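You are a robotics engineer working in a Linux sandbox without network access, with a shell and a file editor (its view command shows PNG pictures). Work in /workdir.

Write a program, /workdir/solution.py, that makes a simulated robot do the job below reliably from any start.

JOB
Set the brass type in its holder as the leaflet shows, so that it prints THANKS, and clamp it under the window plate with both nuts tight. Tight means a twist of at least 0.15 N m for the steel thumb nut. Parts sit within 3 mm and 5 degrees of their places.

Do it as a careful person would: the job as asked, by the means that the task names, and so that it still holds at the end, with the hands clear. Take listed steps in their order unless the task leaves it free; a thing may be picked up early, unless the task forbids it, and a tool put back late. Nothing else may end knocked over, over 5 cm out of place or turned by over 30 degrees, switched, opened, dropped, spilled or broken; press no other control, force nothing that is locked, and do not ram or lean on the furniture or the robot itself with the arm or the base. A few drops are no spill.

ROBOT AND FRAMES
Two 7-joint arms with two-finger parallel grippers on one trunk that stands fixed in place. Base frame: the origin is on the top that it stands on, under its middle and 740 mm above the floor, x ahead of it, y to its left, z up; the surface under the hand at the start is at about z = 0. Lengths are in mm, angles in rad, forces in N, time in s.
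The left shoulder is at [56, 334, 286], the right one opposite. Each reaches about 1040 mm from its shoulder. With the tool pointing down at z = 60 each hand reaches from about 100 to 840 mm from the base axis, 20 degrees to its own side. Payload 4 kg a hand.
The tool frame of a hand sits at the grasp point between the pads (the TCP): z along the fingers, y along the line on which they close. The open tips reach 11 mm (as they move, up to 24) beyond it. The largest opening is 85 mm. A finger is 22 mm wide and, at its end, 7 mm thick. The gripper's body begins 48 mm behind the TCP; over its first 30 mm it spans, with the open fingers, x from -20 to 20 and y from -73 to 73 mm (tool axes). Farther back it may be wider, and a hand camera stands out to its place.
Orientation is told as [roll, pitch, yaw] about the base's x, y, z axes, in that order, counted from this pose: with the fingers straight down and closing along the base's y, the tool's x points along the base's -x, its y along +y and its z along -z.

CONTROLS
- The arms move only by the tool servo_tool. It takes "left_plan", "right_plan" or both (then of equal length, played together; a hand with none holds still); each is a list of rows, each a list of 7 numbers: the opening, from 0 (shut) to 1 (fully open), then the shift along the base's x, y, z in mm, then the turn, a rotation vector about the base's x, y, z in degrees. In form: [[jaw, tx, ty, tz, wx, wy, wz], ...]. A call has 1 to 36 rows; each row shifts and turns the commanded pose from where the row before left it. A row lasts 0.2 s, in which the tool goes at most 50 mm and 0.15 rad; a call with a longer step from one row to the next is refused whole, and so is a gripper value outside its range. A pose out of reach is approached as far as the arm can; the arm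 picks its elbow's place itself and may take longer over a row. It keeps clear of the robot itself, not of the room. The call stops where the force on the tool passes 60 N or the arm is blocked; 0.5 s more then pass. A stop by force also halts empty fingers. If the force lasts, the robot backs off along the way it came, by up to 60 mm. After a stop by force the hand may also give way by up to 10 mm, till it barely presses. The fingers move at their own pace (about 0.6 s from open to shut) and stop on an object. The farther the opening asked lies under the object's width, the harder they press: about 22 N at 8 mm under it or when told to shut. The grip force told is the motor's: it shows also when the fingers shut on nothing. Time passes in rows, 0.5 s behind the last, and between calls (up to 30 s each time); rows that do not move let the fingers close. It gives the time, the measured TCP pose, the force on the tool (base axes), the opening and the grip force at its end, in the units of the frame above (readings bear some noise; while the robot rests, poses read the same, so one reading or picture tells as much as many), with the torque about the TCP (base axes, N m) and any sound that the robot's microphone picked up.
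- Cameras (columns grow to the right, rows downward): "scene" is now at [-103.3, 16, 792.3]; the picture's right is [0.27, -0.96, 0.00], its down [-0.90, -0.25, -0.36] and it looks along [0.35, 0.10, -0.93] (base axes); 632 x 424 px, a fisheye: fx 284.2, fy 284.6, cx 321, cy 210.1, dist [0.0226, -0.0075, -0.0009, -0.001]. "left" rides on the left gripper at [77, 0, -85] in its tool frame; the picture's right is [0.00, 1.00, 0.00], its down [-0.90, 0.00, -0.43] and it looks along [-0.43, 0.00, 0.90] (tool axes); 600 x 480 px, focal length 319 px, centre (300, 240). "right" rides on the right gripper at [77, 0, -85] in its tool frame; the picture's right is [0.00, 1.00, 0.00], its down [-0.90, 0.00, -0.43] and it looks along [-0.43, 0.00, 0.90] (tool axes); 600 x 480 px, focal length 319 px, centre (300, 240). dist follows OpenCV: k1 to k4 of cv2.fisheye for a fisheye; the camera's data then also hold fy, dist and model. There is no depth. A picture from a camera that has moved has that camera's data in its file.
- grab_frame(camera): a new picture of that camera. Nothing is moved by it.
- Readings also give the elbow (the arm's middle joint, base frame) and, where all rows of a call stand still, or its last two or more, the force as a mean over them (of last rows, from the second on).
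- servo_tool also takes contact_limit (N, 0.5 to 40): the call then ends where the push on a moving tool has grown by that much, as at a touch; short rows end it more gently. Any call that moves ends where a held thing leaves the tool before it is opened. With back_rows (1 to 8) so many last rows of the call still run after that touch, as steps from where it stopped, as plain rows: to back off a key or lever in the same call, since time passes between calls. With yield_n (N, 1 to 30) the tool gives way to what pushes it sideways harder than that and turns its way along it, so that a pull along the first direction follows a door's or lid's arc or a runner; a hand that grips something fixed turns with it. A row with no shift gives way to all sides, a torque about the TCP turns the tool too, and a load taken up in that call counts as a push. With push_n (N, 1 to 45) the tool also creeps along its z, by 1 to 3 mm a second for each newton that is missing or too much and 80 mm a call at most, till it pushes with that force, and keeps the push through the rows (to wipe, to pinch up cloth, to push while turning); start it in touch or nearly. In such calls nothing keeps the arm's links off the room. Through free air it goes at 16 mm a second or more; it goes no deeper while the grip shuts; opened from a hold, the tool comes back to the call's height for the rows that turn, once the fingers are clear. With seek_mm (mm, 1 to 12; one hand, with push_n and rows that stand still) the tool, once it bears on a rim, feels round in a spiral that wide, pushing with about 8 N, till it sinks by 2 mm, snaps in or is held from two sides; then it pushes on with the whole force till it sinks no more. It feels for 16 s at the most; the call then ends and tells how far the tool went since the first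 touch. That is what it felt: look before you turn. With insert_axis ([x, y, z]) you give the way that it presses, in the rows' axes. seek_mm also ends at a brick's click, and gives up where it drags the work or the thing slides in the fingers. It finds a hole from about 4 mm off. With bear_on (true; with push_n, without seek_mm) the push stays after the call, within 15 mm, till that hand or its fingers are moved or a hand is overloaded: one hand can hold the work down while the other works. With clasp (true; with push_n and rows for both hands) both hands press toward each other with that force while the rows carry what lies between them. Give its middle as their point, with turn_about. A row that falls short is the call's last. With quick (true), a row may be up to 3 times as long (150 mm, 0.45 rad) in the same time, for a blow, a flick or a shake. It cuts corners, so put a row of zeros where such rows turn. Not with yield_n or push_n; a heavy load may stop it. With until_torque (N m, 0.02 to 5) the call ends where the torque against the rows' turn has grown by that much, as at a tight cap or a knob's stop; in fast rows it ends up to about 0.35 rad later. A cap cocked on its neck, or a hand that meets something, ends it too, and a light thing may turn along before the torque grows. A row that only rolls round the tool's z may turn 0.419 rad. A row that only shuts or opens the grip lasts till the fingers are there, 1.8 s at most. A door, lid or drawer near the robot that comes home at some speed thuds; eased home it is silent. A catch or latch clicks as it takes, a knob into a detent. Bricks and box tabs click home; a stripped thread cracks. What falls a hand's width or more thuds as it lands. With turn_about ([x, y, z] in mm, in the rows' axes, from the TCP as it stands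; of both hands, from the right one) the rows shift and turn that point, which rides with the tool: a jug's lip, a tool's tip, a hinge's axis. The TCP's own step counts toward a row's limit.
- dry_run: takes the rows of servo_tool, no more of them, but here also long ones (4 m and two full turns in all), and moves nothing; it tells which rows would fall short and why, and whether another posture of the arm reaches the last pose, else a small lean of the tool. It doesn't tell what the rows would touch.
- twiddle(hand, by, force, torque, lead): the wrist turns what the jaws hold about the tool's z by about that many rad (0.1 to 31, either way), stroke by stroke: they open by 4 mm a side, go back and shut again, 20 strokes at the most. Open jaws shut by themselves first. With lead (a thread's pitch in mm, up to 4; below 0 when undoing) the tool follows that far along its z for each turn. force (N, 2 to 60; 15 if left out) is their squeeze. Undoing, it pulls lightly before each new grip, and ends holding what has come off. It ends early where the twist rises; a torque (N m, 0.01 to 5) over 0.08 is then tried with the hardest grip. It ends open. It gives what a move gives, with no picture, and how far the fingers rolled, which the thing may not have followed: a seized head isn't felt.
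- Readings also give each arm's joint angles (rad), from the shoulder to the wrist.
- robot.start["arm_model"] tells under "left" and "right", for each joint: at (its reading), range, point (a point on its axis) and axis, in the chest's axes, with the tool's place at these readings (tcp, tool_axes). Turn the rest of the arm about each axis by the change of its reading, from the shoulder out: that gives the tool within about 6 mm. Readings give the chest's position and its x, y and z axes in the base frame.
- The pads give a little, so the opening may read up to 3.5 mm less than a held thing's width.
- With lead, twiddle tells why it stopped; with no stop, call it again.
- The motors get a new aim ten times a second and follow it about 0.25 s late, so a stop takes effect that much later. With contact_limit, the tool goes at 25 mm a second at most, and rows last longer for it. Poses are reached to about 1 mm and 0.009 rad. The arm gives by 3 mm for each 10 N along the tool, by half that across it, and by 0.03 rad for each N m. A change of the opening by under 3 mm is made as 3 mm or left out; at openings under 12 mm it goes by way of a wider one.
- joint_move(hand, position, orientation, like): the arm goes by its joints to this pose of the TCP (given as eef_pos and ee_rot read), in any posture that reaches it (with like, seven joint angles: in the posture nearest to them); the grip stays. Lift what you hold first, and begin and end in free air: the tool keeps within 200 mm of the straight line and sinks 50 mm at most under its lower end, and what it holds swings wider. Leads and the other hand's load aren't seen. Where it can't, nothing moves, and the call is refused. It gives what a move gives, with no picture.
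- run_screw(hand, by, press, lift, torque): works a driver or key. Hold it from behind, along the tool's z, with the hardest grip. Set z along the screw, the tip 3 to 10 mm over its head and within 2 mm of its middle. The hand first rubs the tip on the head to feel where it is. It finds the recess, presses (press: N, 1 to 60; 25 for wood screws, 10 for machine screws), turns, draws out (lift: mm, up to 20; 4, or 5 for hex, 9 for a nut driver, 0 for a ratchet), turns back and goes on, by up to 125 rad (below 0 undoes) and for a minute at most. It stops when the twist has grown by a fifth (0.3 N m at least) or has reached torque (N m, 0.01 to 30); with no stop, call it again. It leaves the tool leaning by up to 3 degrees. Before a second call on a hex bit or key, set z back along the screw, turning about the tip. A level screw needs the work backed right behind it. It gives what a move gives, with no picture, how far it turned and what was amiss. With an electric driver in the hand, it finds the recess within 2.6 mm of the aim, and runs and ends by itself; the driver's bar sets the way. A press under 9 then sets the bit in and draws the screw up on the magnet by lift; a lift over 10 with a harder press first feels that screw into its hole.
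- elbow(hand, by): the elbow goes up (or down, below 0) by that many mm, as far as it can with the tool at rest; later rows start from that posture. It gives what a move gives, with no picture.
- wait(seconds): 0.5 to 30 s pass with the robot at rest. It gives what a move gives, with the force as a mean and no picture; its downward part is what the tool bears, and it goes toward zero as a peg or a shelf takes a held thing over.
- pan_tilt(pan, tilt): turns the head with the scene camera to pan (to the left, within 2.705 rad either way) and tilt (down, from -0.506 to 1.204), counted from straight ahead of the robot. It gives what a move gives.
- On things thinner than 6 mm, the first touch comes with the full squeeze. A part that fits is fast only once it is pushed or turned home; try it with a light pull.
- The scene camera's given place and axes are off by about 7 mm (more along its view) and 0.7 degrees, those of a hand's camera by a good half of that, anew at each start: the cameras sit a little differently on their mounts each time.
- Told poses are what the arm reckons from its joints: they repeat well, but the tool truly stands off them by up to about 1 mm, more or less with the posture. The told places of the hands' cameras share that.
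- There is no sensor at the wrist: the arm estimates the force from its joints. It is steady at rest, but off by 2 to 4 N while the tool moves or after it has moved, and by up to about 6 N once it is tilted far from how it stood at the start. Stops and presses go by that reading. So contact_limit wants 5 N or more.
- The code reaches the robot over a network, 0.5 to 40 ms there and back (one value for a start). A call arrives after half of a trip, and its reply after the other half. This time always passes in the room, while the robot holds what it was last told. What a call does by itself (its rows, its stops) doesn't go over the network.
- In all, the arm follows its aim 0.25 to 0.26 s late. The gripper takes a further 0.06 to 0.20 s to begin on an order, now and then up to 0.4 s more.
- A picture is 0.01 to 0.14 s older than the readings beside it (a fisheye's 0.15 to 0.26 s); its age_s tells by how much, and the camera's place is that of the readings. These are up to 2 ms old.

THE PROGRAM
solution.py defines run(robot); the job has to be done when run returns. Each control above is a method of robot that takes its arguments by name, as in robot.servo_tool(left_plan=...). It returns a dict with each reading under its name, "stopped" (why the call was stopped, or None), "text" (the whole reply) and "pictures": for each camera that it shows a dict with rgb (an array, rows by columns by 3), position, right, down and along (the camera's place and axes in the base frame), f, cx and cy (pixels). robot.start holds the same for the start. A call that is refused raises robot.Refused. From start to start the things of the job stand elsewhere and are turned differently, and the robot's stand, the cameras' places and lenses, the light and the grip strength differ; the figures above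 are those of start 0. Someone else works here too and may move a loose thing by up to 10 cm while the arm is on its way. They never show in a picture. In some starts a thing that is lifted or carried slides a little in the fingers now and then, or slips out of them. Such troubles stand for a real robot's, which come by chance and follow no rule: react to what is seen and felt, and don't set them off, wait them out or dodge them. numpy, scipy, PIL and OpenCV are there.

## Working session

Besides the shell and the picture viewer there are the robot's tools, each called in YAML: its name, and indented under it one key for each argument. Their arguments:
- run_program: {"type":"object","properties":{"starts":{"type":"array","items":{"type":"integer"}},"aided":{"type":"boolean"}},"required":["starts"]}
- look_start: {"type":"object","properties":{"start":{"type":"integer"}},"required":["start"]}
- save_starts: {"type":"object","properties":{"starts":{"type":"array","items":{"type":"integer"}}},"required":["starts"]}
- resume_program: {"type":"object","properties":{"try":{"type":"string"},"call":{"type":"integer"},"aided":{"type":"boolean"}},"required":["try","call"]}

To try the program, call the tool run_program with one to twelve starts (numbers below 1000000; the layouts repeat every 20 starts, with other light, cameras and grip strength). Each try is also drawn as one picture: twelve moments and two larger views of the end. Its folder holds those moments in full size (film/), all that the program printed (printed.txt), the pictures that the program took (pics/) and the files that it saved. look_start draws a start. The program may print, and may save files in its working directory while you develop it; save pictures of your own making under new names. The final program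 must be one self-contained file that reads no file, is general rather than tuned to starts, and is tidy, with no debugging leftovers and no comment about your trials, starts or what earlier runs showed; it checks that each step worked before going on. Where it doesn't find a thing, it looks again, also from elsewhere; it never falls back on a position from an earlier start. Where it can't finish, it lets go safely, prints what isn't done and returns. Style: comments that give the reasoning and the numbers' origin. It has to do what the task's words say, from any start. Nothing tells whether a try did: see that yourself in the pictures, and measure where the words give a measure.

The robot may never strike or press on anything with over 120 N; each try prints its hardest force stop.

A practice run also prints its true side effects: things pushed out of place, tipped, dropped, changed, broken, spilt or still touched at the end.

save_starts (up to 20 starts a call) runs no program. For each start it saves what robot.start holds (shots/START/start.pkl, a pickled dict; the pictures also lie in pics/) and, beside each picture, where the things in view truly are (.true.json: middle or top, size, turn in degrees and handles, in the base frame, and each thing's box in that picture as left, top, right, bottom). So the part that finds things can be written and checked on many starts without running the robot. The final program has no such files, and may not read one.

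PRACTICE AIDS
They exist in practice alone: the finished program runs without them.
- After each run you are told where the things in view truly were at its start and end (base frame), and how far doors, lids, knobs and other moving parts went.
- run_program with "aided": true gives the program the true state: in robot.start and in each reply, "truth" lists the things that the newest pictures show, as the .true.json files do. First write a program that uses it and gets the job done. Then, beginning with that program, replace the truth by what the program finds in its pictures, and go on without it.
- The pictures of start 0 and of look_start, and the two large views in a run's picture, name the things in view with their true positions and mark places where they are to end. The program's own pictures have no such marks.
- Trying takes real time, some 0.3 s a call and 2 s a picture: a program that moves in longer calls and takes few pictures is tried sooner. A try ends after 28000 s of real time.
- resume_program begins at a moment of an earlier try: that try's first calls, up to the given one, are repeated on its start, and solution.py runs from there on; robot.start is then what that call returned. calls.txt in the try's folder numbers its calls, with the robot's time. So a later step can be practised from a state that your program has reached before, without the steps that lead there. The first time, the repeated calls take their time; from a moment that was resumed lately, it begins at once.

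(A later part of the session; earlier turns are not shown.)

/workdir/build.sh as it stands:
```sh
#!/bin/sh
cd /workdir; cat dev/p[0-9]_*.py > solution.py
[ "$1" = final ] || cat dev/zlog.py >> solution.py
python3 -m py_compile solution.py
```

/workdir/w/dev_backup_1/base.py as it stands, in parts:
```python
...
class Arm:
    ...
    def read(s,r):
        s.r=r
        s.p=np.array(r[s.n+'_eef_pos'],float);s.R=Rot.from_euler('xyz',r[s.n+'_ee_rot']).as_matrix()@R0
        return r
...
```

View /workdir/w/a.png

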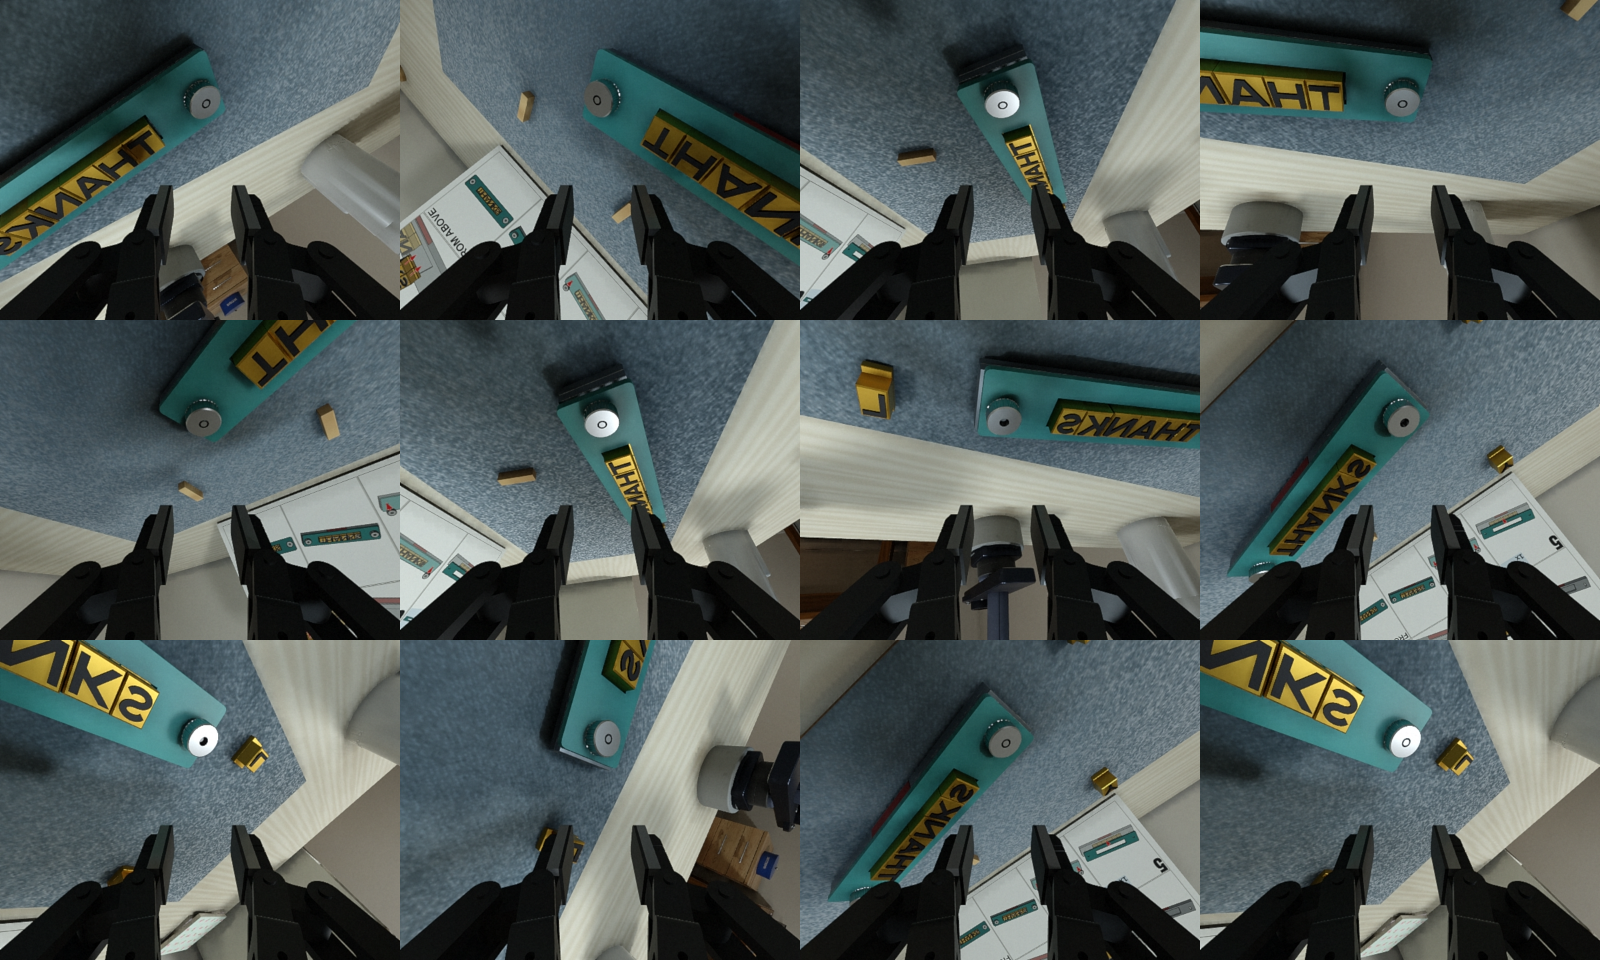

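```bash
cd /workdir; sed -n 400,528p runs/031_start234/log.txt | cut -c1-230
```

```text
[ 433    842  1015] > tighten 1
[ 433    842  1015]  > slack nut[301.79 -98.92  39.94   0.1   -0.11 -77.08]
[ 439    856  1028]   trip left [ 286.73  -96.25  118.87  -16.44   25.32 -158.66] [322.46 -77.51 115.07 -19.84 -24.45  -3.45] 16 swings 2 overlap 1 True
[ 443    864  1035]   fit holder[279.22  -0.41  24.92   0.18   0.07 -77.18] by [-0.35  0.05 -0.08 -0.03  0.19  0.12] met 0.77 views [436, 440, 443]
[ 443    864  1035]   > confirm nut[301.97 -98.59  39.43   0.35  -0.07 -76.96] <3> (1,1,3,0.30,0.30,0.30)
[ 443    864  1036]    fit nut[302.08 -99.4   38.58   0.4   -0.05 -76.96] by [ 0.82 -0.08 -0.85 -0.01  0.05 -0.  ] met 0.92 views [436, 440, 443]
[ 443    864  1036]   > confirm plate[279.96  -1.14  29.79   0.31   0.07 -77.05] <3> (1,1,3,0.30,0.30,0.30)
[ 443    864  1036]    fit plate[279.95  -1.14  29.4    0.09  -0.06 -77.06] by [ 0.   -0.01 -0.38  0.07 -0.24 -0.01] met 0.87 views [436, 440, 443]
[ 443    864  1036]  < slack 4.31
[ 443    864  1036]  > choose_grip nut[302.08 -99.4   38.58   0.4   -0.05 -76.96] <24> .
[ 445    864  1036]  < choose_grip (left,grip[  0.     0.    21.37   0.     0.   -60.  ]w22.0,34.00,[ 302.08  -99.4    38.58    0.4    -0.05 -126.96])
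[ 448    869  1041]  glide [ 302.03  -99.72   84.95    0.4    -0.05 -136.96] miss [-0.26 -0.6  -0.01  0.32 -0.08  0.14]  w35.1
[ 449    871  1042]  glide [ 302.06  -99.54   59.95    0.4    -0.05 -136.96] miss [-0.32 -0.42  0.59  0.32 -0.08  0.14]  w35.1
[ 449    871  1042]  > screw 5.31
[ 450    935  1159]   twiddle {'stopped': None, 'fingers rolled': 17.977, 'strokes': 6}  [301.7, -99.4, 57.8] 35.1
[ 451    992  1262]   twiddle {'stopped': 'the twist at the wrist rose to the torque asked for', 'fingers rolled': 7.33, 'strokes': 6}  [301.7, -98.9, 56.8] 34.4
[ 451    992  1262]  > release
[ 452    994  1263]   glide [301.86 -99.66 101.16   0.65  -0.22  66.58] miss [ 0.42 -0.26 -0.11  0.   -0.    0.  ]  w34.4
[ 452    994  1263] > tighten 1
[ 452    994  1263]  > slack nut[302.08 -99.4   34.27   0.4   -0.05 -76.96]
[ 455    999  1268]   trip left [ 301.93 -100.15  101.27    0.65   -0.22   66.58] [281.61 -59.42 101.45 -23.21  24.69 165.36] 16 swings 2 overlap 1 True
[ 460   1008  1277]   trip left [281.83 -59.85 101.57 -23.05  24.63 165.14] [316.73 -43.13  90.39 -26.32 -25.99  33.3 ] 16 swings 3 overlap 1 True
[ 465   1016  1285]   trip left [316.63 -43.15  89.87 -26.24 -25.96  33.49] [312.04 -87.26 113.53  30.12   1.7   81.19] 16 swings 3 overlap 1 True
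[ 466   1016  1286]   fit holder[278.81  -0.5   24.81   0.01   0.03 -77.42] by [-0.   -0.42 -0.19 -0.02  0.01 -0.24] met 0.76 views [456, 461, 466]
[ 466   1016  1286]   > confirm nut[301.24 -99.55  34.47   0.23  -0.09 -77.2 ] <3> (1,1,3,0.30,0.30,0.30)
[ 466   1016  1286]    fit nut[301.68 -99.57  34.98   0.21  -0.05 -77.2 ] by [ 0.12  0.43  0.52 -0.04 -0.   -0.  ] met 0.87 views [456, 461, 466]
[ 466   1016  1287]   > confirm plate[279.53  -1.22  29.3   -0.08  -0.1  -77.3 ] <3> (1,1,3,0.30,0.30,0.30)
[ 466   1016  1287]    fit plate[279.43  -1.1   29.21  -0.09  -0.08 -77.25] by [-0.14 -0.07 -0.09 -0.02 -0.01  0.06] met 0.79 views [456, 461, 466]
[ 466   1016  1287]  < slack 0.58
[ 466   1016  1287]  > choose_grip nut[301.68 -99.57  34.98   0.21  -0.05 -77.2 ] <24> .
[ 468   1016  1287]  < choose_grip (left,grip[   0.      0.     21.37    0.      0.   -150.  ]w22.0,34.00,[ 301.68  -99.57   34.98    0.21   -0.05 -127.2 ])
[ 471   1022  1292]  glide [301.64 -99.75  81.36   0.21  -0.05 132.8 ] miss [-0.01 -0.13  0.09  0.1   0.01 -0.3 ]  w34.4
[ 472   1023  1293]  glide [301.67 -99.65  56.36   0.21  -0.05 132.8 ] miss [-0.03 -0.12  0.49  0.1  -0.11 -0.3 ]  w34.4
[ 472   1023  1293]  > wrench
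[ 476   1032  1312]   glide [301.73 -99.55  55.87   0.36  -0.05 133.1 ] miss [-0.01 -0.14 -0.2  -0.29 -0.06  0.11]  w34.4
[ 478   1035  1317]   STOPPED servo_tool stopped in row 3 (left hand): the torque grew by the amount asked; the commanded pose is now the measured one
[ 481   1038  1323]   glide [301.73 -99.55  55.87   0.36  -0.05 133.1 ] miss [ 0.28  0.13 -1.1  -0.17 -0.06  0.11]  w34.0
[ 485   1046  1337]   glide [301.73 -99.55  55.87   0.36  -0.05 133.1 ] miss [ 0.35  0.06 -0.4  -0.06 -0.   -0.4 ]  w34.4
[ 487   1048  1341]   STOPPED servo_tool stopped in row 3 (left hand): the torque grew by the amount asked; the commanded pose is now the measured one
[ 490   1052  1348]   glide [301.73 -99.55  55.87   0.36  -0.05 133.1 ] miss [ 0.42 -0.16 -0.   -0.   -0.   -0.23]  w34.0
[ 494   1059  1362]   glide [301.73 -99.55  55.87   0.36  -0.05 133.1 ] miss [-0.13  0.29 -0.2  -0.06 -0.06 -0.29]  w34.4
[ 496   1061  1366]   STOPPED servo_tool stopped in row 2 (left hand): the torque grew by the amount asked; the commanded pose is now the measured one
[ 499   1065  1373]   glide [301.73 -99.55  55.87   0.36  -0.05 133.1 ] miss [-0.13  0.29  0.2  -0.11 -0.11  0.17]  w34.0
[ 501   1067  1377]   STOPPED servo_tool stopped in row 3 (left hand): the torque grew by the amount asked; the commanded pose is now the measured one
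[ 504   1070  1383]   glide [301.73 -99.55  55.87   0.36  -0.05 133.1 ] miss [ 0.    0.14 -0.4   0.    0.    0.4 ]  w34.0
[ 508   1078  1398]   glide [301.73 -99.55  55.87   0.36  -0.05 133.1 ] miss [-0.22 -0.21 -0.1  -0.17 -0.06  0.11]  w34.4
[ 510   1081  1403]   STOPPED servo_tool stopped in row 3 (left hand): the torque grew by the amount asked; the commanded pose is now the measured one
[ 513   1084  1409]   glide [301.73 -99.55  55.87   0.36  -0.05 133.1 ] miss [-0.07  0.07 -0.5  -0.17 -0.06  0.29]  w34.0
[ 517   1093  1425]   glide [301.73 -99.55  55.87   0.36  -0.05 133.1 ] miss [-0.2   0.36 -0.   -0.06 -0.06  0.17]  w34.4
[ 519   1095  1430]   STOPPED servo_tool stopped in row 2 (left hand): the torque grew by the amount asked; the commanded pose is now the measured one
[ 522   1098  1436]   glide [301.73 -99.55  55.87   0.36  -0.05 133.1 ] miss [ 0.27 -0.44 -0.6  -0.   -0.06 -0.23]  w34.0
[ 526   1106  1452]   glide [301.73 -99.55  55.87   0.36  -0.05 133.1 ] miss [ 0.44  0.69 -0.71 -0.06 -0.29 -0.11]  w34.4
[ 530   1114  1466]   glide [301.73 -99.55  55.87   0.36  -0.05 133.1 ] miss [-0.24  1.14  0.4  -0.23 -0.23  0.12]  w34.4
[ 532   1116  1470]   STOPPED servo_tool stopped in row 3 (left hand): the torque grew by the amount asked; the commanded pose is now the measured one
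[ 535   1120  1476]   glide [301.73 -99.55  55.87   0.36  -0.05 133.1 ] miss [ 0.08  0.35 -0.5  -0.06  0.11 -0.29]  w34.0
[ 539   1127  1490]   glide [301.73 -99.55  55.87   0.36  -0.05 133.1 ] miss [-0.16 -0.7   0.1  -0.29  0.06 -0.  ]  w34.4
[ 539   1127  1490]  < wrench False
[ 539   1127  1490]  > release
[ 540   1128  1491]   glide [302.23 -99.05 100.77   0.13   0.12 133.1 ] miss [-0.07 -0.07  0.1   0.    0.    0.06]  w34.4
[ 540   1128  1491] > tighten 1
[ 540   1128  1491]  > slack nut[301.68 -99.57  34.98   0.21  -0.05 -77.2 ]
[ 546   1140  1500]   trip left [ 286.33  -96.95  114.27  -16.53   25.2  -158.94] [ 307.22 -114.27  114.25  -13.59  -26.94  -38.81] 16 swings 2 overlap 1 True
[ 550   1144  1505]   fit holder[279.02  -0.27  24.98   0.07   0.04 -77.28] by [-0.18  0.26 -0.02 -0.02  0.08  0.14] met 0.77 views [543, 547, 550]
[ 550   1144  1505]   > confirm nut[302.15 -99.3   35.03   0.28  -0.04 -77.06] <3> (1,1,3,0.30,0.30,0.30)
[ 550   1144  1505]    fit nut[301.83 -99.46  34.81   0.31  -0.03 -77.06] by [ 0.09 -0.35 -0.22  0.    0.03  0.  ] met 0.95 views [543, 547, 550]
[ 550   1144  1505]   > confirm plate[279.65  -0.87  29.37  -0.03  -0.06 -77.1 ] <3> (1,1,3,0.30,0.30,0.30)
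[ 550   1144  1505]    fit plate[279.74  -1.25  29.45  -0.05  -0.   -77.12] by [ 0.4   0.01  0.08 -0.06 -0.   -0.02] met 0.91 views [543, 547, 550]
[ 550   1144  1505]  < slack 0.27
[ 550   1144  1505]  > choose_grip nut[301.83 -99.46  34.81   0.31  -0.03 -77.06] <24> .
[ 552   1144  1505]  < choose_grip (left,grip[   0.      0.     21.37    0.      0.   -150.  ]w22.0,34.00,[ 301.83  -99.46   34.81    0.31   -0.03 -127.06])
[ 554   1149  1508]  glide [301.8  -99.71  81.18   0.31  -0.03 132.94] miss [ 0.2   0.    0.22  0.05 -0.31 -0.27]  w34.4
[ 555   1150  1510]  glide [301.82 -99.57  56.18   0.31  -0.03 132.94] miss [ 0.07 -0.1   0.22  0.05 -0.2  -0.27]  w34.4
[ 555   1150  1510]  > wrench
[ 559   1158  1523]   glide [301.93 -99.55  55.97   0.49   0.07 133.21] miss [-0.64 -0.05  0.   -0.06 -0.   -0.57]  w34.4
[ 561   1161  1528]   STOPPED servo_tool stopped in row 3 (left hand): the torque grew by the amount asked; the commanded pose is now the measured one
[ 564   1164  1535]   glide [301.93 -99.55  55.97   0.49   0.07 133.21] miss [-0.    0.14 -0.8  -0.06  0.12  0.11]  w34.0
[ 568   1174  1553]   glide [301.93 -99.55  55.97   0.49   0.07 133.21] miss [-0.42  0.29 -0.5  -0.17  0.11  0.11]  w34.4
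[ 570   1176  1558]   STOPPED servo_tool stopped in row 3 (left hand): the torque grew by the amount asked; the commanded pose is now the measured one
[ 573   1180  1564]   glide [301.93 -99.55  55.97   0.49   0.07 133.21] miss [ 0.5   0.2  -0.3  -0.17  0.12  0.17]  w34.0
[ 577   1188  1578]   glide [301.93 -99.55  55.97   0.49   0.07 133.21] miss [ 0.    0.14 -0.   -0.    0.17 -0.23]  w34.4
[ 579   1189  1582]   STOPPED servo_tool stopped in row 2 (left hand): the torque grew by the amount asked; the commanded pose is now the measured one
[ 582   1193  1588]   glide [301.93 -99.55  55.97   0.49   0.07 133.21] miss [-0.08 -0.35 -0.2  -0.17  0.    0.11]  w34.0
[ 584   1195  1594]   STOPPED servo_tool stopped in row 4 (left hand): the torque grew by the amount asked; the commanded pose is now the measured one
[ 587   1199  1600]   glide [301.93 -99.55  55.97   0.49   0.07 133.21] miss [ 0.48 -0.51 -0.2  -0.17  0.    0.11]  w34.0
[ 589   1201  1605]   STOPPED servo_tool stopped in row 3 (left hand): the torque grew by the amount asked; the commanded pose is now the measured one
[ 591   1204  1610]  < wrench True
[ 591   1204  1610]  > release
[ 592   1205  1611]   glide [302.22 -99.91 101.17   0.21  -0.02 117.91] miss [-0.18 -0.   -0.2   0.    0.   -0.  ]  w34.0
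[ 592   1205  1611] > tighten -1
[ 592   1205  1611]  > slack nut[256.77  97.61  40.25   0.14   0.01 -77.38]
[ 601   1217  1622]   fit holder[279.71  -1.02  24.75  -0.18   0.02 -77.15] by [ 0.89  0.51 -0.25 -0.05 -0.17  0.12] met 0.76 views [595, 598, 601]
[ 601   1217  1622]   > confirm nut[257.25  96.87  39.59  -0.11  -0.02 -77.26] <3> (1,1,3,0.30,0.30,0.30)
[ 601   1217  1623]    fit nut[257.18  97.31  38.65  -0.1   -0.04 -77.26] by [-0.45  0.04 -0.93  0.03  0.01 -0.  ] met 0.87 views [595, 598, 601]
[ 601   1217  1623]   > confirm plate[280.44  -1.99  29.23  -0.3   -0.03 -76.99] <3> (1,1,3,0.30,0.30,0.30)
[ 601   1217  1623]    fit plate[280.26  -1.36  29.28  -0.07   0.18 -77.12] by [-0.65 -0.03  0.05 -0.15  0.27 -0.12] met 0.92 views [595, 598, 601]
[ 601   1217  1623]  < slack 4.43
[ 601   1217  1623]  > choose_grip nut[257.18  97.31  38.65  -0.1   -0.04 -77.26] <24> .
[ 603   1217  1623]  < choose_grip (left,grip[ 0.    0.   21.37  0.    0.   90.  ]w22.0,34.00,[ 257.18   97.31   38.65   -0.1    -0.04 -127.26])
[ 605   1222  1626]  glide [257.15  97.39  85.03  -0.1   -0.04  12.74] miss [-0.1   0.96  0.46  0.07  0.02  0.02]  w34.0
[ 606   1224  1628]  glide [257.17  97.35  60.03  -0.1   -0.04  12.74] miss [ 0.14 -0.48 -0.24 -0.5   0.02  0.14]  w34.0
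[ 606   1224  1628]  > screw 5.43
[ 607   1284  1728]   twiddle {'stopped': None, 'fingers rolled': 14.486, 'strokes': 6}  [257.4, 97.7, 58.8] 34.8
[ 608   1348  1837]   twiddle {'stopped': 'the twist at the wrist rose to the torque asked for', 'fingers rolled': 11.38, 'strokes': 6}  [257.0, 97.5, 58.3] 34.4
[ 608   1348  1837]  > release
[ 609   1349  1839]   glide [257.13  96.66 102.66   0.75  -0.25  11.58] miss [ 0.45  0.3  -0.6   0.06 -0.11 -0.  ]  w34.4
[ 609   1349  1839] > tighten -1
[ 609   1349  1839]  > slack nut[257.18  97.31  34.23  -0.1   -0.04 -77.26]
[ 615   1360  1849]   trip left [253.73 165.85  77.27 -28.91  28.23 127.35] [260.18  59.96 105.82   6.43 -31.93 -35.53] 16 swings 2 overlap 1 True
[ 619   1363  1853]   fit holder[279.51  -0.84  24.78   0.12  -0.03 -77.14] by [-0.22 -0.16 -0.22  0.06  0.11  0.01] met 0.77 views [612, 616, 619]
[ 619   1363  1853]   > confirm nut[256.96  97.44  34.75   0.2   -0.09 -77.25] <3> (1,1,3,0.30,0.30,0.30)
[ 619   1363  1853]    fit nut[257.02  97.16  34.97   0.23  -0.04 -77.25] by [ 0.29 -0.    0.23 -0.04  0.04  0.  ] met 0.88 views [612, 616, 619]
[ 619   1363  1853]   > confirm plate[280.06  -1.21  29.31   0.23   0.13 -77.11] <3> (1,1,3,0.30,0.30,0.30)
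[ 619   1363  1853]    fit plate[279.97  -1.08  29.84  -0.05   0.08 -77.16] by [-0.15 -0.05  0.53 -0.01 -0.29 -0.05] met 0.91 views [612, 616, 619]
[ 619   1363  1853]  < slack 0.20
[ 619   1363  1853]  > choose_grip nut[257.02  97.16  34.97   0.23  -0.04 -77.25] <24> .
[ 621   1363  1854]  < choose_grip (left,grip[ 0.    0.   21.37  0.    0.   90.  ]w22.0,34.00,[ 257.02   97.16   34.97    0.23   -0.04 -127.25])
[ 624   1368  1857]  glide [256.99  96.97  81.35   0.23  -0.04  12.75] miss [ 0.2  -0.18  0.38 -0.07 -0.31  0.38]  w34.4
[ 625   1370  1859]  glide [257.    97.07  56.35   0.23  -0.04  12.75] miss [ 0.16 -0.39 -0.02 -0.07 -0.31 -0.14]  w34.4
[ 625   1370  1859]  > wrench
[ 627   1372  1864]   STOPPED servo_tool stopped in row 2 (left hand): the torque grew by the amount asked; the commanded pose is now the measured one
[ 630   1376  1871]   glide [256.93  96.65  56.37   0.37  -0.33  12.89] miss [-0.03 -0.31 -0.1   0.    0.11  0.06]  w34.0
[ 632   1378  1876]   STOPPED servo_tool stopped in row 3 (left hand): the torque grew by the amount asked; the commanded pose is now the measured one
[ 635   1382  1882]   glide [256.93  96.65  56.37   0.37  -0.33  12.89] miss [ 0.21  0.45  0.6   0.17 -0.    0.11]  w34.0
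[ 637   1384  1887]   STOPPED servo_tool stopped in row 2 (left hand): the torque grew by the amount asked; the commanded pose is now the measured one
[ 639   1386  1893]  < wrench True
[ 639   1386  1893]  > release
[ 640   1388  1893]   glide [256.42  97.02 101.87   0.29  -0.4    0.17] miss [ 0.48  0.13 -0.3  -0.   -0.06 -0.  ]  w34.0
[ 640   1388  1893] > get_clear
[ 641   1392  1897] PRINT Done: THANKS is set and clamped.
```

```bash
cd /workdir; python3 - <<'E'
s=open('dev/p3_fit.py').read()
open('dev/p3_fit.py','w').write(s.lstrip('\n'))
E
./build.sh final; sed -n '/def screw/,/^# ---/p' solution.py; sed -n '/def slack/,$p' solution.py
```

```text
    def screw(self, turns):
        """Runs a nut down with a light grip, which slips harmlessly once it sits. A call lasts for about 2.5 turns."""
        self.load, left = None, 2 * np.pi * turns
        for _ in range(4):
            reply = self.robot.twiddle(hand=self.name, by=min(left, 31), lead=PITCH, torque=TWIST)
            left -= reply["fingers rolled"]
            if self.note(reply) or left < 0.5:
                break
        self.opening = self.width

    def wrench(self):
        """Short strokes with the hardest grip. Returns whether the nut has stood against the twist.

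        The torque reading wanders by 0.15 N m, so that has to happen three times in a row, and each such stroke goes
        on for 12 degrees: the pads then slip, at about 0.3 N m. Longer strokes would drag the holder about.
        """
        start, opening, stands = self.pose, self.opening, 0
        stroke = [(0, 0, 0, 0, 0, -2)]
        for _ in range(15):
            self.set_jaws(0)
            gripped = abs(self.width - NUT_WIDTH) < 4
            stands = stands + 1 if self.servo(15 * stroke, until_torque=TWIST) and gripped else 0
            if stands:
                self.servo(6 * stroke)
            self.set_jaws(opening)
            if stands == 3:
                return True
            self.glide(start)
        return False


# ---------------------------------------------------------------- grips
    def slack(self, nut):
        """How far a nut stands above the plate; slanting views from all round tell that to about 0.3 mm."""
        views = self.look_round(nut.position, slant=40, distance=150)
        self.track_holder(views)
        for thing in (nut, self.plate):
            self.confirm(thing, views, ON_STUD)
        return offset(self.plate.pose, nut.pose)[2] - NUT_HEIGHT / 2

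    def tighten(self, side):
        """A nut is run down by a turn more than its slack, and wrenched only once it has been seen to sit.

        After its first two turns it hangs about 4 mm above the plate. One that is upside down has slid right down.
        """
        nut = self.nut_on(side)
        slack = self.slack(nut)
        if nut is not self.nut_on(side):
            raise Trouble("the nut is not on its stud", nut)
        if slack < 2 and side not in self.threaded:
            nut.pose = nut.pose @ turn(x=180)
            return
        self.threaded.add(side)
        grips = [grip._replace(cost=self.hands[0].effort(nut.pose @ grip.tool)) for grip in fitting_grips(nut)]
        choice = self.choose_grip(nut, grips, lambda *_: [nut.pose @ turn(z=-50)])  # with room for a stroke
        if not choice:
            raise Trouble("there is no way to grip the nut", nut)
        hand, grip, opening, _ = choice
        hand.set_jaws(opening)
        hand.travel(nut.pose @ grip.tool @ shift(z=-APPROACH))
        hand.run_in(nut, grip)
        if slack > 1.2:
            hand.screw(slack / PITCH + 1)
            nut.pose = shift(z=-slack) @ nut.pose
        elif hand.wrench():
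            self.tight.add(side)
        hand.release()

    # -------- the whole

    def get_clear(self):
        """Puts down what a hand still holds, at worst right where it is, and lifts the hand clear."""
        hand = self.hands[0]
        if hand.load:
            hand.glide(shift(z=20) @ hand.pose)
            grip = hand.grip._replace(tool=inverse(hand.hold))
            places = (place for way in WAYS for place in self.resting_places(hand.load, way, hand, grip))
            if not any(map(hand.put_down, itertools.islice(places, 4))):
                hand.let_down()
        elif hand.pose[2, 3] < 90:
            hand.release()

    def recover(self, stray, thorough):
        """Gets clear and has a fresh look, also at the row, which may have been knocked."""
        self.get_clear()
        self.take_stock(None if stray in map(self.nut_on, self.threaded) else stray, thorough)
        if self.plate_is_aside() and any(map(self.is_seated, self.named(*WORD))):
            self.inspect_row()

    def carry_out(self):
        """Takes the steps in turn. If a trouble comes up a second time, the whole table is looked over."""
        troubles, stray, fresh = collections.Counter(), None, False
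        for _ in range(MOST_STEPS):
            step = "look round"
            try:
                if not fresh:
                    self.recover(stray, self.repeats > 0)
                    stray, fresh = None, True
                if not self.steps_left():
                    return
                step, action = self.steps_left()[0]
                action()
                self.repeats = 0
            except (Trouble, self.refusal) as trouble:
                print(f"While trying to {step}: {trouble}.")
                stray, fresh = getattr(trouble, "stray", None) or self.hands[0].load or stray, False
                self.repeats = troubles[str(trouble)]
                troubles[str(trouble)] += 1
                if self.repeats == MOST_REPEATS:
                    return

    def withdraw(self):
        for action in (self.get_clear, self.hands[0].park, self.hands[1].park):
            try:
                action()
            except (Trouble, self.refusal) as trouble:
                print(f"While withdrawing: {trouble}.")


def run(robot):
    job = Job(robot)
    job.carry_out()
    job.withdraw()
    undone = [step for step, _ in job.steps_left()]
    print("Not done: " + ", ".join(undone) if undone else "Done: THANKS is set and clamped.")
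```

```bash
cd /workdir; md5sum solution.py; cp solution.py w/final_candidate.py; sed -n 1,60p solution.py
```

```text
86d93e37d3e95134c4d02ef0e60beefe  solution.py
"""Sets the brass type for THANKS in its holder and clamps it under the window plate.

Lengths are in mm, angles in degrees unless a name says otherwise, and poses are 4 x 4 matrices in the base frame.
"""
import collections
import functools
import heapq
import itertools

import cv2
import numpy as np
from scipy.optimize import minimize
from scipy.spatial.transform import Rotation


class Trouble(Exception):
    """A step has not worked out; the job goes on from a fresh look. stray is a part whose place is now in doubt."""

    def __init__(self, what, stray=None):
        super().__init__(what)
        self.stray = stray


# ---------------------------------------------------------------- geometry

DOWN = np.diag([-1.0, 1.0, -1.0, 1.0])  # the tool's axes at zero roll, pitch and yaw


def shift(x=0.0, y=0.0, z=0.0):
    pose = np.eye(4)
    pose[:3, 3] = x, y, z
    return pose


def turn(x=0.0, y=0.0, z=0.0):
    """The pose that turns by this rotation vector."""
    pose = np.eye(4)
    pose[:3, :3] = cv2.Rodrigues(np.radians(np.array([x, y, z], float)))[0]
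    return pose


def pose_of(position, axes):
    """The pose with these x, y and z axes, which may have been rounded."""
    left, _, right = np.linalg.svd(np.transpose(axes))
    pose = shift(*position)
    pose[:3, :3] = left @ right
    return pose


def inverse(pose):
    return np.linalg.inv(pose)


def carry(pose, points):
    return np.asarray(points, float) @ pose[:3, :3].T + pose[:3, 3]


def rotation_vector(matrix):
    return np.degrees(Rotation.from_matrix(matrix[:3, :3]).as_rotvec())
```

run_program:
  starts: [300,301,302,303,304,305,306,307,308,309]

```text
start 300: the program ran to its end; ended at 1096 s after 461 calls; force stops 0; side effects: none; picture: runs/032_start300/film.png
truly, at the start (base frame, mm): type holder middle [242.0, 14.0, 24.0], turned -90.0 degrees; brass letter t type middle [319.0, 180.0, 20.0], turned -102.0 degrees; brass letter h type middle [139.0, 41.0, 17.0], turned 126.0 degrees; brass letter a type middle [322.0, 279.0, 20.0], turned -46.0 degrees; brass letter n type middle [356.0, 66.0, 20.0], turned -95.0 degrees; brass letter k type middle [339.0, 127.0, 20.0], turned -178.0 degrees; brass letter s type middle [260.0, 343.0, 20.0], turned -144.0 degrees; window plate middle [352.0, -76.0, 21.0], turned -90.0 degrees; steel thumb nut middle [181.0, -138.0, 13.0], turned 71.0 degrees; steel thumb nut middle [261.0, -136.0, 13.0], turned 62.0 degrees; stamp leaflet middle [564.0, 35.0, 133.0], turned -90.0 degrees; floral paper pad middle [569.0, 570.0, 14.0], turned -97.0 degrees; script paper pad middle [574.0, 575.0, 5.0], turned -86.0 degrees; brass letter y type middle [385.0, 200.0, 20.0], turned -89.0 degrees; type project board middle [297.0, 14.0, 9.0], turned -90.0 degrees; brass letter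 l type middle [190.0, 204.0, 20.0], turned -85.0 degrees
truly, at the end (base frame, mm): type holder middle [241.0, 14.0, 24.0], turned -90.0 degrees; brass letter t type middle [242.0, -40.0, 30.0], turned -89.0 degrees; brass letter h type middle [242.0, -19.0, 30.0], turned -90.0 degrees; brass letter a type middle [242.0, 4.0, 30.0], turned -90.0 degrees; brass letter n type middle [241.0, 26.0, 30.0], turned -90.0 degrees; brass letter k type middle [241.0, 47.0, 30.0], turned -90.0 degrees; brass letter s type middle [242.0, 68.0, 30.0], turned -90.0 degrees; window plate middle [241.0, 13.0, 28.0], turned -90.0 degrees; steel thumb nut middle [241.0, 115.0, 35.0], turned -28.0 degrees; steel thumb nut middle [242.0, -87.0, 35.0], turned 62.0 degrees
Done: THANKS is set and clamped.

start 301: the program ran to its end; ended at 1223 s after 536 calls; force stops 0; side effects: none; picture: runs/032_start301/film.png
truly, at the start (base frame, mm): type holder middle [225.0, -22.0, 24.0], turned -88.0 degrees; brass letter t type middle [334.0, 101.0, 20.0], turned 105.0 degrees; brass letter h type middle [138.0, 59.0, 20.0], turned -26.0 degrees; brass letter a type middle [250.0, 274.0, 20.0], turned -144.0 degrees; brass letter n type middle [300.0, 187.0, 20.0], turned -90.0 degrees; brass letter k type middle [272.0, 11.0, 20.0], turned -178.0 degrees; brass letter s type middle [236.0, 147.0, 20.0], turned -91.0 degrees; window plate middle [338.0, -109.0, 21.0], turned -88.0 degrees; steel thumb nut middle [158.0, 115.0, 13.0], turned 164.0 degrees; steel thumb nut middle [402.0, -68.0, 13.0], turned 141.0 degrees; stamp leaflet middle [564.0, -27.0, 133.0], turned -92.0 degrees; type project board middle [280.0, -21.0, 9.0], turned -88.0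 degrees; brass letter y type middle [366.0, 167.0, 20.0], turned -87.0 degrees; floral paper pad middle [569.0, 520.0, 14.0], turned -97.0 degrees; script paper pad middle [574.0, 525.0, 5.0], turned -86.0 degrees; brass letter l type middle [170.0, 167.0, 20.0], turned -84.0 degrees
truly, at the end (base frame, mm): type holder middle [226.0, -22.0, 24.0], turned -89.0 degrees; brass letter t type middle [227.0, -76.0, 30.0], turned -89.0 degrees; brass letter h type middle [226.0, -55.0, 30.0], turned -89.0 degrees; brass letter a type middle [226.0, -33.0, 30.0], turned -89.0 degrees; brass letter n type middle [225.0, -10.0, 30.0], turned -89.0 degrees; brass letter k type middle [225.0, 11.0, 30.0], turned -88.0 degrees; brass letter s type middle [224.0, 32.0, 30.0], turned -89.0 degrees; window plate middle [225.0, -22.0, 28.0], turned -89.0 degrees; steel thumb nut middle [223.0, 79.0, 35.0], turned 61.0 degrees; steel thumb nut middle [228.0, -123.0, 35.0], turned 39.0 degrees
Done: THANKS is set and clamped.

start 302: the program ran to its end; ended at 1165 s after 538 calls; force stops 0; side effects: none; picture: runs/032_start302/film.png
truly, at the start (base frame, mm): type holder middle [281.0, -31.0, 24.0], turned -90.0 degrees; brass letter t type middle [436.0, 48.0, 20.0], turned -75.0 degrees; brass letter h type middle [218.0, 81.0, 20.0], turned 162.0 degrees; brass letter a type middle [355.0, 238.0, 20.0], turned 58.0 degrees; brass letter n type middle [383.0, 64.0, 20.0], turned -20.0 degrees; brass letter k type middle [472.0, 140.0, 20.0], turned -116.0 degrees; brass letter s type middle [295.0, 278.0, 20.0], turned 72.0 degrees; window plate middle [390.0, -121.0, 21.0], turned -90.0 degrees; steel thumb nut middle [153.0, -167.0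, 5.0], turned 69.0 degrees; steel thumb nut middle [333.0, -38.0, 13.0], turned 59.0 degrees; stamp leaflet middle [616.0, -37.0, 133.0], turned -90.0 degrees; brass letter y type middle [427.0, 153.0, 20.0], turned -89.0 degrees; type project board middle [336.0, -31.0, 9.0], turned -90.0 degrees; brass letter l type middle [232.0, 160.0, 20.0], turned -86.0 degrees; floral paper pad middle [619.0, 470.0, 14.0], turned -97.0 degrees
truly, at the end (base frame, mm): type holder middle [280.0, -31.0, 24.0], turned -90.0 degrees; brass letter t type middle [281.0, -84.0, 30.0], turned -90.0 degrees; brass letter h type middle [281.0, -63.0, 30.0], turned 90.0 degrees; brass letter a type middle [280.0, -41.0, 30.0], turned -91.0 degrees; brass letter n type middle [280.0, -18.0, 30.0], turned -91.0 degrees; brass letter k type middle [281.0, 3.0, 30.0], turned -91.0 degrees; brass letter s type middle [281.0, 23.0, 30.0], turned 90.0 degrees; window plate middle [281.0, -31.0, 28.0], turned -90.0 degrees; steel thumb nut middle [281.0, 70.0, 35.0], turned -32.0 degrees
While trying to set the T: the T does not go in.
While trying to set the T: the T has slipped out of the fingers.
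While trying to set the H: the H has slipped out of the fingers.
Done: THANKS is set and clamped.

start 303: the program ran to its end; ended at 1035 s after 434 calls; force stops 0; side effects: none; picture: runs/032_start303/film.png
truly, at the start (base frame, mm): type holder middle [283.0, 7.0, 24.0], turned 91.0 degrees; brass letter t type middle [299.0, 203.0, 20.0], turned -138.0 degrees; brass letter h type middle [143.0, 59.0, 12.0], turned 111.0 degrees; brass letter a type middle [355.0, 276.0, 20.0], turned -111.0 degrees; brass letter n type middle [405.0, 124.0, 20.0], turned 26.0 degrees; brass letter k type middle [343.0, -93.0, 20.0], turned 180.0 degrees; brass letter s type middle [458.0, 268.0, 20.0], turned 2.0 degrees; window plate middle [394.0, -55.0, 21.0], turned -90.0 degrees; steel thumb nut middle [155.0, -38.0, 5.0], turned 105.0 degrees; steel thumb nut middle [459.0, -98.0, 13.0], turned 49.0 degrees; type project board middle [339.0, 35.0, 9.0], turned -90.0 degrees; brass letter y type middle [429.0, 220.0, 20.0], turned -89.0 degrees; stamp leaflet middle [607.0, 73.0, 133.0], turned -89.0 degrees; floral paper pad middle [619.0, 570.0, 14.0], turned -97.0 degrees; script paper pad middle [624.0, 575.0, 5.0], turned -86.0 degrees; brass letter l type middle [234.0, 226.0, 20.0], turned -86.0 degrees
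truly, at the end (base frame, mm): type holder middle [283.0, 7.0, 24.0], turned 91.0 degrees; brass letter t type middle [283.0, 60.0, 30.0], turned 90.0 degrees; brass letter h type middle [282.0, 40.0, 30.0], turned 90.0 degrees; brass letter a type middle [283.0, 18.0, 30.0], turned 90.0 degrees; brass letter n type middle [283.0, -5.0, 30.0], turned 90.0 degrees; brass letter k type middle [283.0, -26.0, 30.0], turned 90.0 degrees; brass letter s type middle [283.0, -47.0, 30.0], turned 90.0 degrees; window plate middle [283.0, 6.0, 28.0], turned -90.0 degrees; steel thumb nut middle [282.0, 108.0, 35.0], turned -167.0 degrees; steel thumb nut middle [284.0, -94.0, 35.0], turned 131.0 degrees
Done: THANKS is set and clamped.

start 304: the program ran to its end; ended at 1032 s after 468 calls; force stops 0; side effects: none; picture: runs/032_start304/film.png
truly, at the start (base frame, mm): type holder middle [284.0, -15.0, 24.0], turned -90.0 degrees; brass letter t type middle [427.0, 66.0, 20.0], turned 26.0 degrees; brass letter h type middle [218.0, -80.0, 20.0], turned 33.0 degrees; brass letter a type middle [347.0, 272.0, 20.0], turned -103.0 degrees; brass letter n type middle [371.0, 97.0, 20.0], turned -105.0 degrees; brass letter k type middle [320.0, -181.0, 20.0], turned 131.0 degrees; brass letter s type middle [299.0, 154.0, 20.0], turned -93.0 degrees; window plate middle [394.0, -105.0, 21.0], turned -90.0 degrees; steel thumb nut middle [147.0, -98.0, 5.0], turned 0.0 degrees; steel thumb nut middle [338.0, -88.0, 13.0], turned 28.0 degrees; stamp leaflet middle [611.0, -45.0, 133.0], turned -90.0 degrees; brass letter y type middle [429.0, 170.0, 20.0], turned -89.0 degrees; type project board middle [339.0, -15.0, 9.0], turned -90.0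 degrees; brass letter l type middle [234.0, 176.0, 20.0], turned -86.0 degrees
truly, at the end (base frame, mm): type holder middle [283.0, -15.0, 24.0], turned -90.0 degrees; brass letter t type middle [283.0, -68.0, 30.0], turned -90.0 degrees; brass letter h type middle [284.0, -48.0, 30.0], turned 90.0 degrees; brass letter a type middle [283.0, -26.0, 30.0], turned -90.0 degrees; brass letter n type middle [283.0, -3.0, 30.0], turned -90.0 degrees; brass letter k type middle [283.0, 19.0, 30.0], turned -90.0 degrees; brass letter s type middle [284.0, 39.0, 30.0], turned -90.0 degrees; window plate middle [284.0, -15.0, 28.0], turned -90.0 degrees; steel thumb nut middle [283.0, 86.0, 35.0], turned -100.0 degrees; steel thumb nut middle [283.0, -116.0, 35.0], turned -68.0 degrees
While trying to set the A: the A has slipped out of the fingers.
Done: THANKS is set and clamped.

start 305: the program ran to its end; ended at 1283 s after 596 calls; force stops 0; side effects: none; picture: runs/032_start305/film.png
truly, at the start (base frame, mm): type holder middle [234.0, -65.0, 24.0], turned -90.0 degrees; brass letter t type middle [436.0, -45.0, 20.0], turned 103.0 degrees; brass letter a type middle [384.0, 161.0, 20.0], turned 87.0 degrees; brass letter n type middle [374.0, 79.0, 20.0], turned -51.0 degrees; brass letter k type middle [416.0, -189.0, 20.0], turned -46.0 degrees; brass letter s type middle [288.0, 212.0, 20.0], turned -83.0 degrees; window plate middle [344.0, -155.0, 21.0], turned -90.0 degrees; steel thumb nut middle [64.0, -162.0, 5.0], turned 30.0 degrees; steel thumb nut middle [427.0, -117.0, 13.0], turned -65.0 degrees; stamp leaflet middle [570.0, -55.0, 133.0], turned -90.0 degrees; type project board middle [289.0, -65.0,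 9.0], turned -90.0 degrees; brass letter y type middle [379.0, 120.0, 20.0], turned -89.0 degrees; brass letter l type middle [184.0, 126.0, 20.0], turned -86.0 degrees
truly, at the end (base frame, mm): type holder middle [233.0, -65.0, 24.0], turned -90.0 degrees; brass letter t type middle [234.0, -118.0, 30.0], turned -90.0 degrees; brass letter h type middle [233.0, -98.0, 30.0], turned -90.0 degrees; brass letter a type middle [234.0, -75.0, 30.0], turned -90.0 degrees; brass letter n type middle [233.0, -52.0, 30.0], turned -90.0 degrees; brass letter k type middle [233.0, -31.0, 30.0], turned -90.0 degrees; brass letter s type middle [233.0, -11.0, 30.0], turned -90.0 degrees; window plate middle [234.0, -66.0, 28.0], turned -90.0 degrees; steel thumb nut middle [233.0, -166.0, 35.0], turned 13.0 degrees; steel thumb nut middle [233.0, 36.0, 35.0], turned -173.0 degrees
While trying to set the H: the H is not where it was.
Done: THANKS is set and clamped.

start 306: the program ran to its end; ended at 1071 s after 478 calls; force stops 0; side effects: none; picture: runs/032_start306/film.png
truly, at the start (base frame, mm): type holder middle [234.0, -115.0, 24.0], turned -90.0 degrees; brass letter t type middle [286.0, 45.0, 20.0], turned 19.0 degrees; brass letter h type middle [122.0, 17.0, 15.0], turned -17.0 degrees; brass letter a type middle [325.0, 147.0, 20.0], turned 135.0 degrees; brass letter n type middle [434.0, 74.0, 20.0], turned -122.0 degrees; brass letter k type middle [357.0, 29.0, 20.0], turned 85.0 degrees; brass letter s type middle [380.0, 120.0, 20.0], turned 21.0 degrees; window plate middle [344.0, -205.0, 21.0], turned -90.0 degrees; steel thumb nut middle [130.0, -99.0, 9.0], turned -100.0 degrees; steel thumb nut middle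 [260.0, -277.0, 13.0], turned 113.0 degrees; brass letter y type middle [379.0, 70.0, 20.0], turned -89.0 degrees; stamp leaflet middle [570.0, -106.0, 133.0], turned -90.0 degrees; brass letter l type middle [184.0, 76.0, 20.0], turned -86.0 degrees; type project board middle [289.0, -115.0, 9.0], turned -90.0 degrees; floral paper pad middle [569.0, 420.0, 14.0], turned -97.0 degrees; script paper pad middle [574.0, 425.0, 5.0], turned -86.0 degrees
truly, at the end (base frame, mm): type holder middle [234.0, -115.0, 24.0], turned -90.0 degrees; brass letter t type middle [234.0, -168.0, 30.0], turned -90.0 degrees; brass letter h type middle [235.0, -148.0, 30.0], turned -90.0 degrees; brass letter a type middle [234.0, -125.0, 30.0], turned -90.0 degrees; brass letter n type middle [234.0, -103.0, 30.0], turned -90.0 degrees; brass letter k type middle [234.0, -81.0, 30.0], turned -90.0 degrees; brass letter s type middle [234.0, -61.0, 30.0], turned 90.0 degrees; window plate middle [234.0, -115.0, 28.0], turned -90.0 degrees; steel thumb nut middle [234.0, -14.0, 35.0], turned 34.0 degrees; steel thumb nut middle [234.0, -216.0, 35.0], turned 9.0 degrees
Done: THANKS is set and clamped.

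start 307: the program ran to its end; ended at 1178 s after 482 calls; force stops 0; side effects: none; picture: runs/032_start307/film.png
truly, at the start (base frame, mm): type holder middle [284.0, 6.0, 24.0], turned -92.0 degrees; brass letter t type middle [365.0, 197.0, 20.0], turned 148.0 degrees; brass letter h type middle [70.0, 169.0, 12.0], turned -151.0 degrees; brass letter a type middle [296.0, 298.0, 20.0], turned 150.0 degrees; brass letter n type middle [309.0, 182.0, 20.0], turned -177.0 degrees; brass letter k type middle [484.0, 76.0, 20.0], turned 8.0 degrees; brass letter s type middle [439.0, 231.0, 20.0], turned 115.0 degrees; window plate middle [391.0, -87.0, 21.0], turned -92.0 degrees; steel thumb nut middle [183.0, 139.0, 9.0], turned 8.0 degrees; steel thumb nut middle [332.0, -43.0, 13.0], turned 94.0 degrees; type project board middle [339.0, 4.0, 9.0], turned -92.0 degrees; stamp leaflet middle [620.0, 3.0, 133.0], turned -90.0 degrees; brass letter y type middle [434.0, 186.0, 20.0], turned -91.0 degrees; brass letter l type middle [240.0, 198.0, 20.0], turned -87.0 degrees; floral paper pad middle [619.0, 520.0, 14.0], turned -97.0 degrees; script paper pad middle [624.0, 525.0, 5.0], turned -86.0 degrees
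truly, at the end (base frame, mm): type holder middle [284.0, 6.0, 24.0], turned -92.0 degrees; brass letter t type middle [282.0, -47.0, 30.0], turned -92.0 degrees; brass letter h type middle [283.0, -27.0, 30.0], turned 88.0 degrees; brass letter a type middle [283.0, -4.0, 30.0], turned -92.0 degrees; brass letter n type middle [284.0, 18.0, 30.0], turned -92.0 degrees; brass letter k type middle [284.0, 39.0, 30.0], turned -92.0 degrees; brass letter s type middle [286.0, 60.0, 30.0], turned 88.0 degrees; window plate middle [284.0, 5.0, 28.0], turned -92.0 degrees; steel thumb nut middle [287.0, 107.0, 35.0], turned -76.0 degrees; steel thumb nut middle [280.0, -95.0, 35.0], turned 86.0 degrees
Done: THANKS is set and clamped.

start 308: the program ran to its end; ended at 1217 s after 529 calls; force stops 0; side effects: none; picture: runs/032_start308/film.png
truly, at the start (base frame, mm): type holder middle [292.0, 67.0, 24.0], turned -2.0 degrees; brass letter t type middle [503.0, -24.0, 10.0], turned 1.0 degrees; brass letter h type middle [31.0, 150.0, 12.0], turned -76.0 degrees; brass letter a type middle [356.0, 258.0, 20.0], turned 58.0 degrees; brass letter n type middle [321.0, -84.0, 20.0], turned 96.0 degrees; brass letter k type middle [479.0, 79.0, 20.0], turned -179.0 degrees; brass letter s type middle [450.0, 225.0, 20.0], turned 110.0 degrees; window plate middle [394.0, -105.0, 21.0], turned -90.0 degrees; steel thumb nut middle [185.0, -207.0, 11.0], turned -26.0 degrees; steel thumb nut middle [336.0, 11.0, 13.0], turned 96.0 degrees; brass letter y type middle [429.0, 170.0, 20.0], turned -89.0 degrees; stamp leaflet middle [614.0, -15.0, 133.0], turned -90.0 degrees; type project board middle [339.0, -15.0, 9.0], turned -90.0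 degrees; brass letter l type middle [234.0, 176.0, 20.0], turned -86.0 degrees; floral paper pad middle [619.0, 520.0, 14.0], turned -97.0 degrees; script paper pad middle [624.0, 525.0, 5.0], turned -86.0 degrees
truly, at the end (base frame, mm): type holder middle [292.0, 67.0, 24.0], turned -2.0 degrees; brass letter t type middle [345.0, 65.0, 30.0], turned -2.0 degrees; brass letter h type middle [325.0, 65.0, 30.0], turned 178.0 degrees; brass letter a type middle [303.0, 66.0, 30.0], turned -2.0 degrees; brass letter n type middle [280.0, 67.0, 30.0], turned 178.0 degrees; brass letter k type middle [258.0, 68.0, 30.0], turned -2.0 degrees; brass letter s type middle [238.0, 69.0, 30.0], turned 177.0 degrees; window plate middle [292.0, 68.0, 28.0], turned -2.0 degrees; steel thumb nut middle [191.0, 71.0, 35.0], turned 75.0 degrees
Done: THANKS is set and clamped.

start 309: the program ran to its end; ended at 1111 s after 460 calls; force stops 0; side effects: none; picture: runs/032_start309/film.png
truly, at the start (base frame, mm): type holder middle [282.0, 6.0, 24.0], turned -89.0 degrees; brass letter t type middle [399.0, 114.0, 20.0], turned 153.0 degrees; brass letter h type middle [237.0, 281.0, 20.0], turned -146.0 degrees; brass letter a type middle [414.0, 292.0, 20.0], turned -85.0 degrees; brass letter n type middle [485.0, -9.0, 20.0], turned -55.0 degrees; brass letter k type middle [343.0, -70.0, 20.0], turned 10.0 degrees; brass letter s type middle [344.0, 276.0, 20.0], turned 81.0 degrees; window plate middle [394.0, -81.0, 21.0], turned -89.0 degrees; steel thumb nut middle [235.0, -130.0, 13.0], turned -24.0 degrees; steel thumb nut middle [330.0, -168.0, 13.0], turned 95.0 degrees; stamp leaflet middle [614.0, -15.0, 133.0], turned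 -90.0 degrees; floral paper pad middle [619.0, 520.0, 14.0], turned -97.0 degrees; type project board middle [337.0, 7.0, 9.0], turned -89.0 degrees; script paper pad middle [624.0, 525.0, 5.0], turned -86.0 degrees; brass letter y type middle [423.0, 195.0, 20.0], turned -88.0 degrees; brass letter l type middle [227.0, 196.0, 20.0], turned -84.0 degrees
truly, at the end (base frame, mm): type holder middle [282.0, 6.0, 24.0], turned -89.0 degrees; brass letter t type middle [283.0, -48.0, 30.0], turned -89.0 degrees; brass letter h type middle [283.0, -27.0, 30.0], turned -89.0 degrees; brass letter a type middle [283.0, -5.0, 30.0], turned -89.0 degrees; brass letter n type middle [282.0, 18.0, 30.0], turned 91.0 degrees; brass letter k type middle [282.0, 39.0, 30.0], turned -89.0 degrees; brass letter s type middle [281.0, 59.0, 30.0], turned 91.0 degrees; window plate middle [282.0, 6.0, 28.0], turned -89.0 degrees; steel thumb nut middle [284.0, -95.0, 35.0], turned -121.0 degrees; steel thumb nut middle [280.0, 107.0, 35.0], turned -2.0 degrees
Done: THANKS is set and clamped.
```

```bash
cd /workdir; cat > w/end2.py <<'E'
import sys,glob,cv2,numpy as np
rows=[]
for d in sys.argv[1:]:
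    p=sorted(glob.glob(f'runs/{d}/pics/*.png'),key=lambda f:int(f.split('/')[-1].split('_')[0]))
    ims=[cv2.resize(cv2.imread(q),(400,320)) for q in (p[-9],p[-7],p[-3],p[-1])]
    cv2.putText(ims[0],d,(5,20),0,.6,(0,255,255),2)
    rows.append(np.hstack(ims))
cv2.imwrite('w/a.png',np.vstack(rows))
E
python3 w/end2.py 032_start302 032_start308 032_start304
```

```text
(no output)
```

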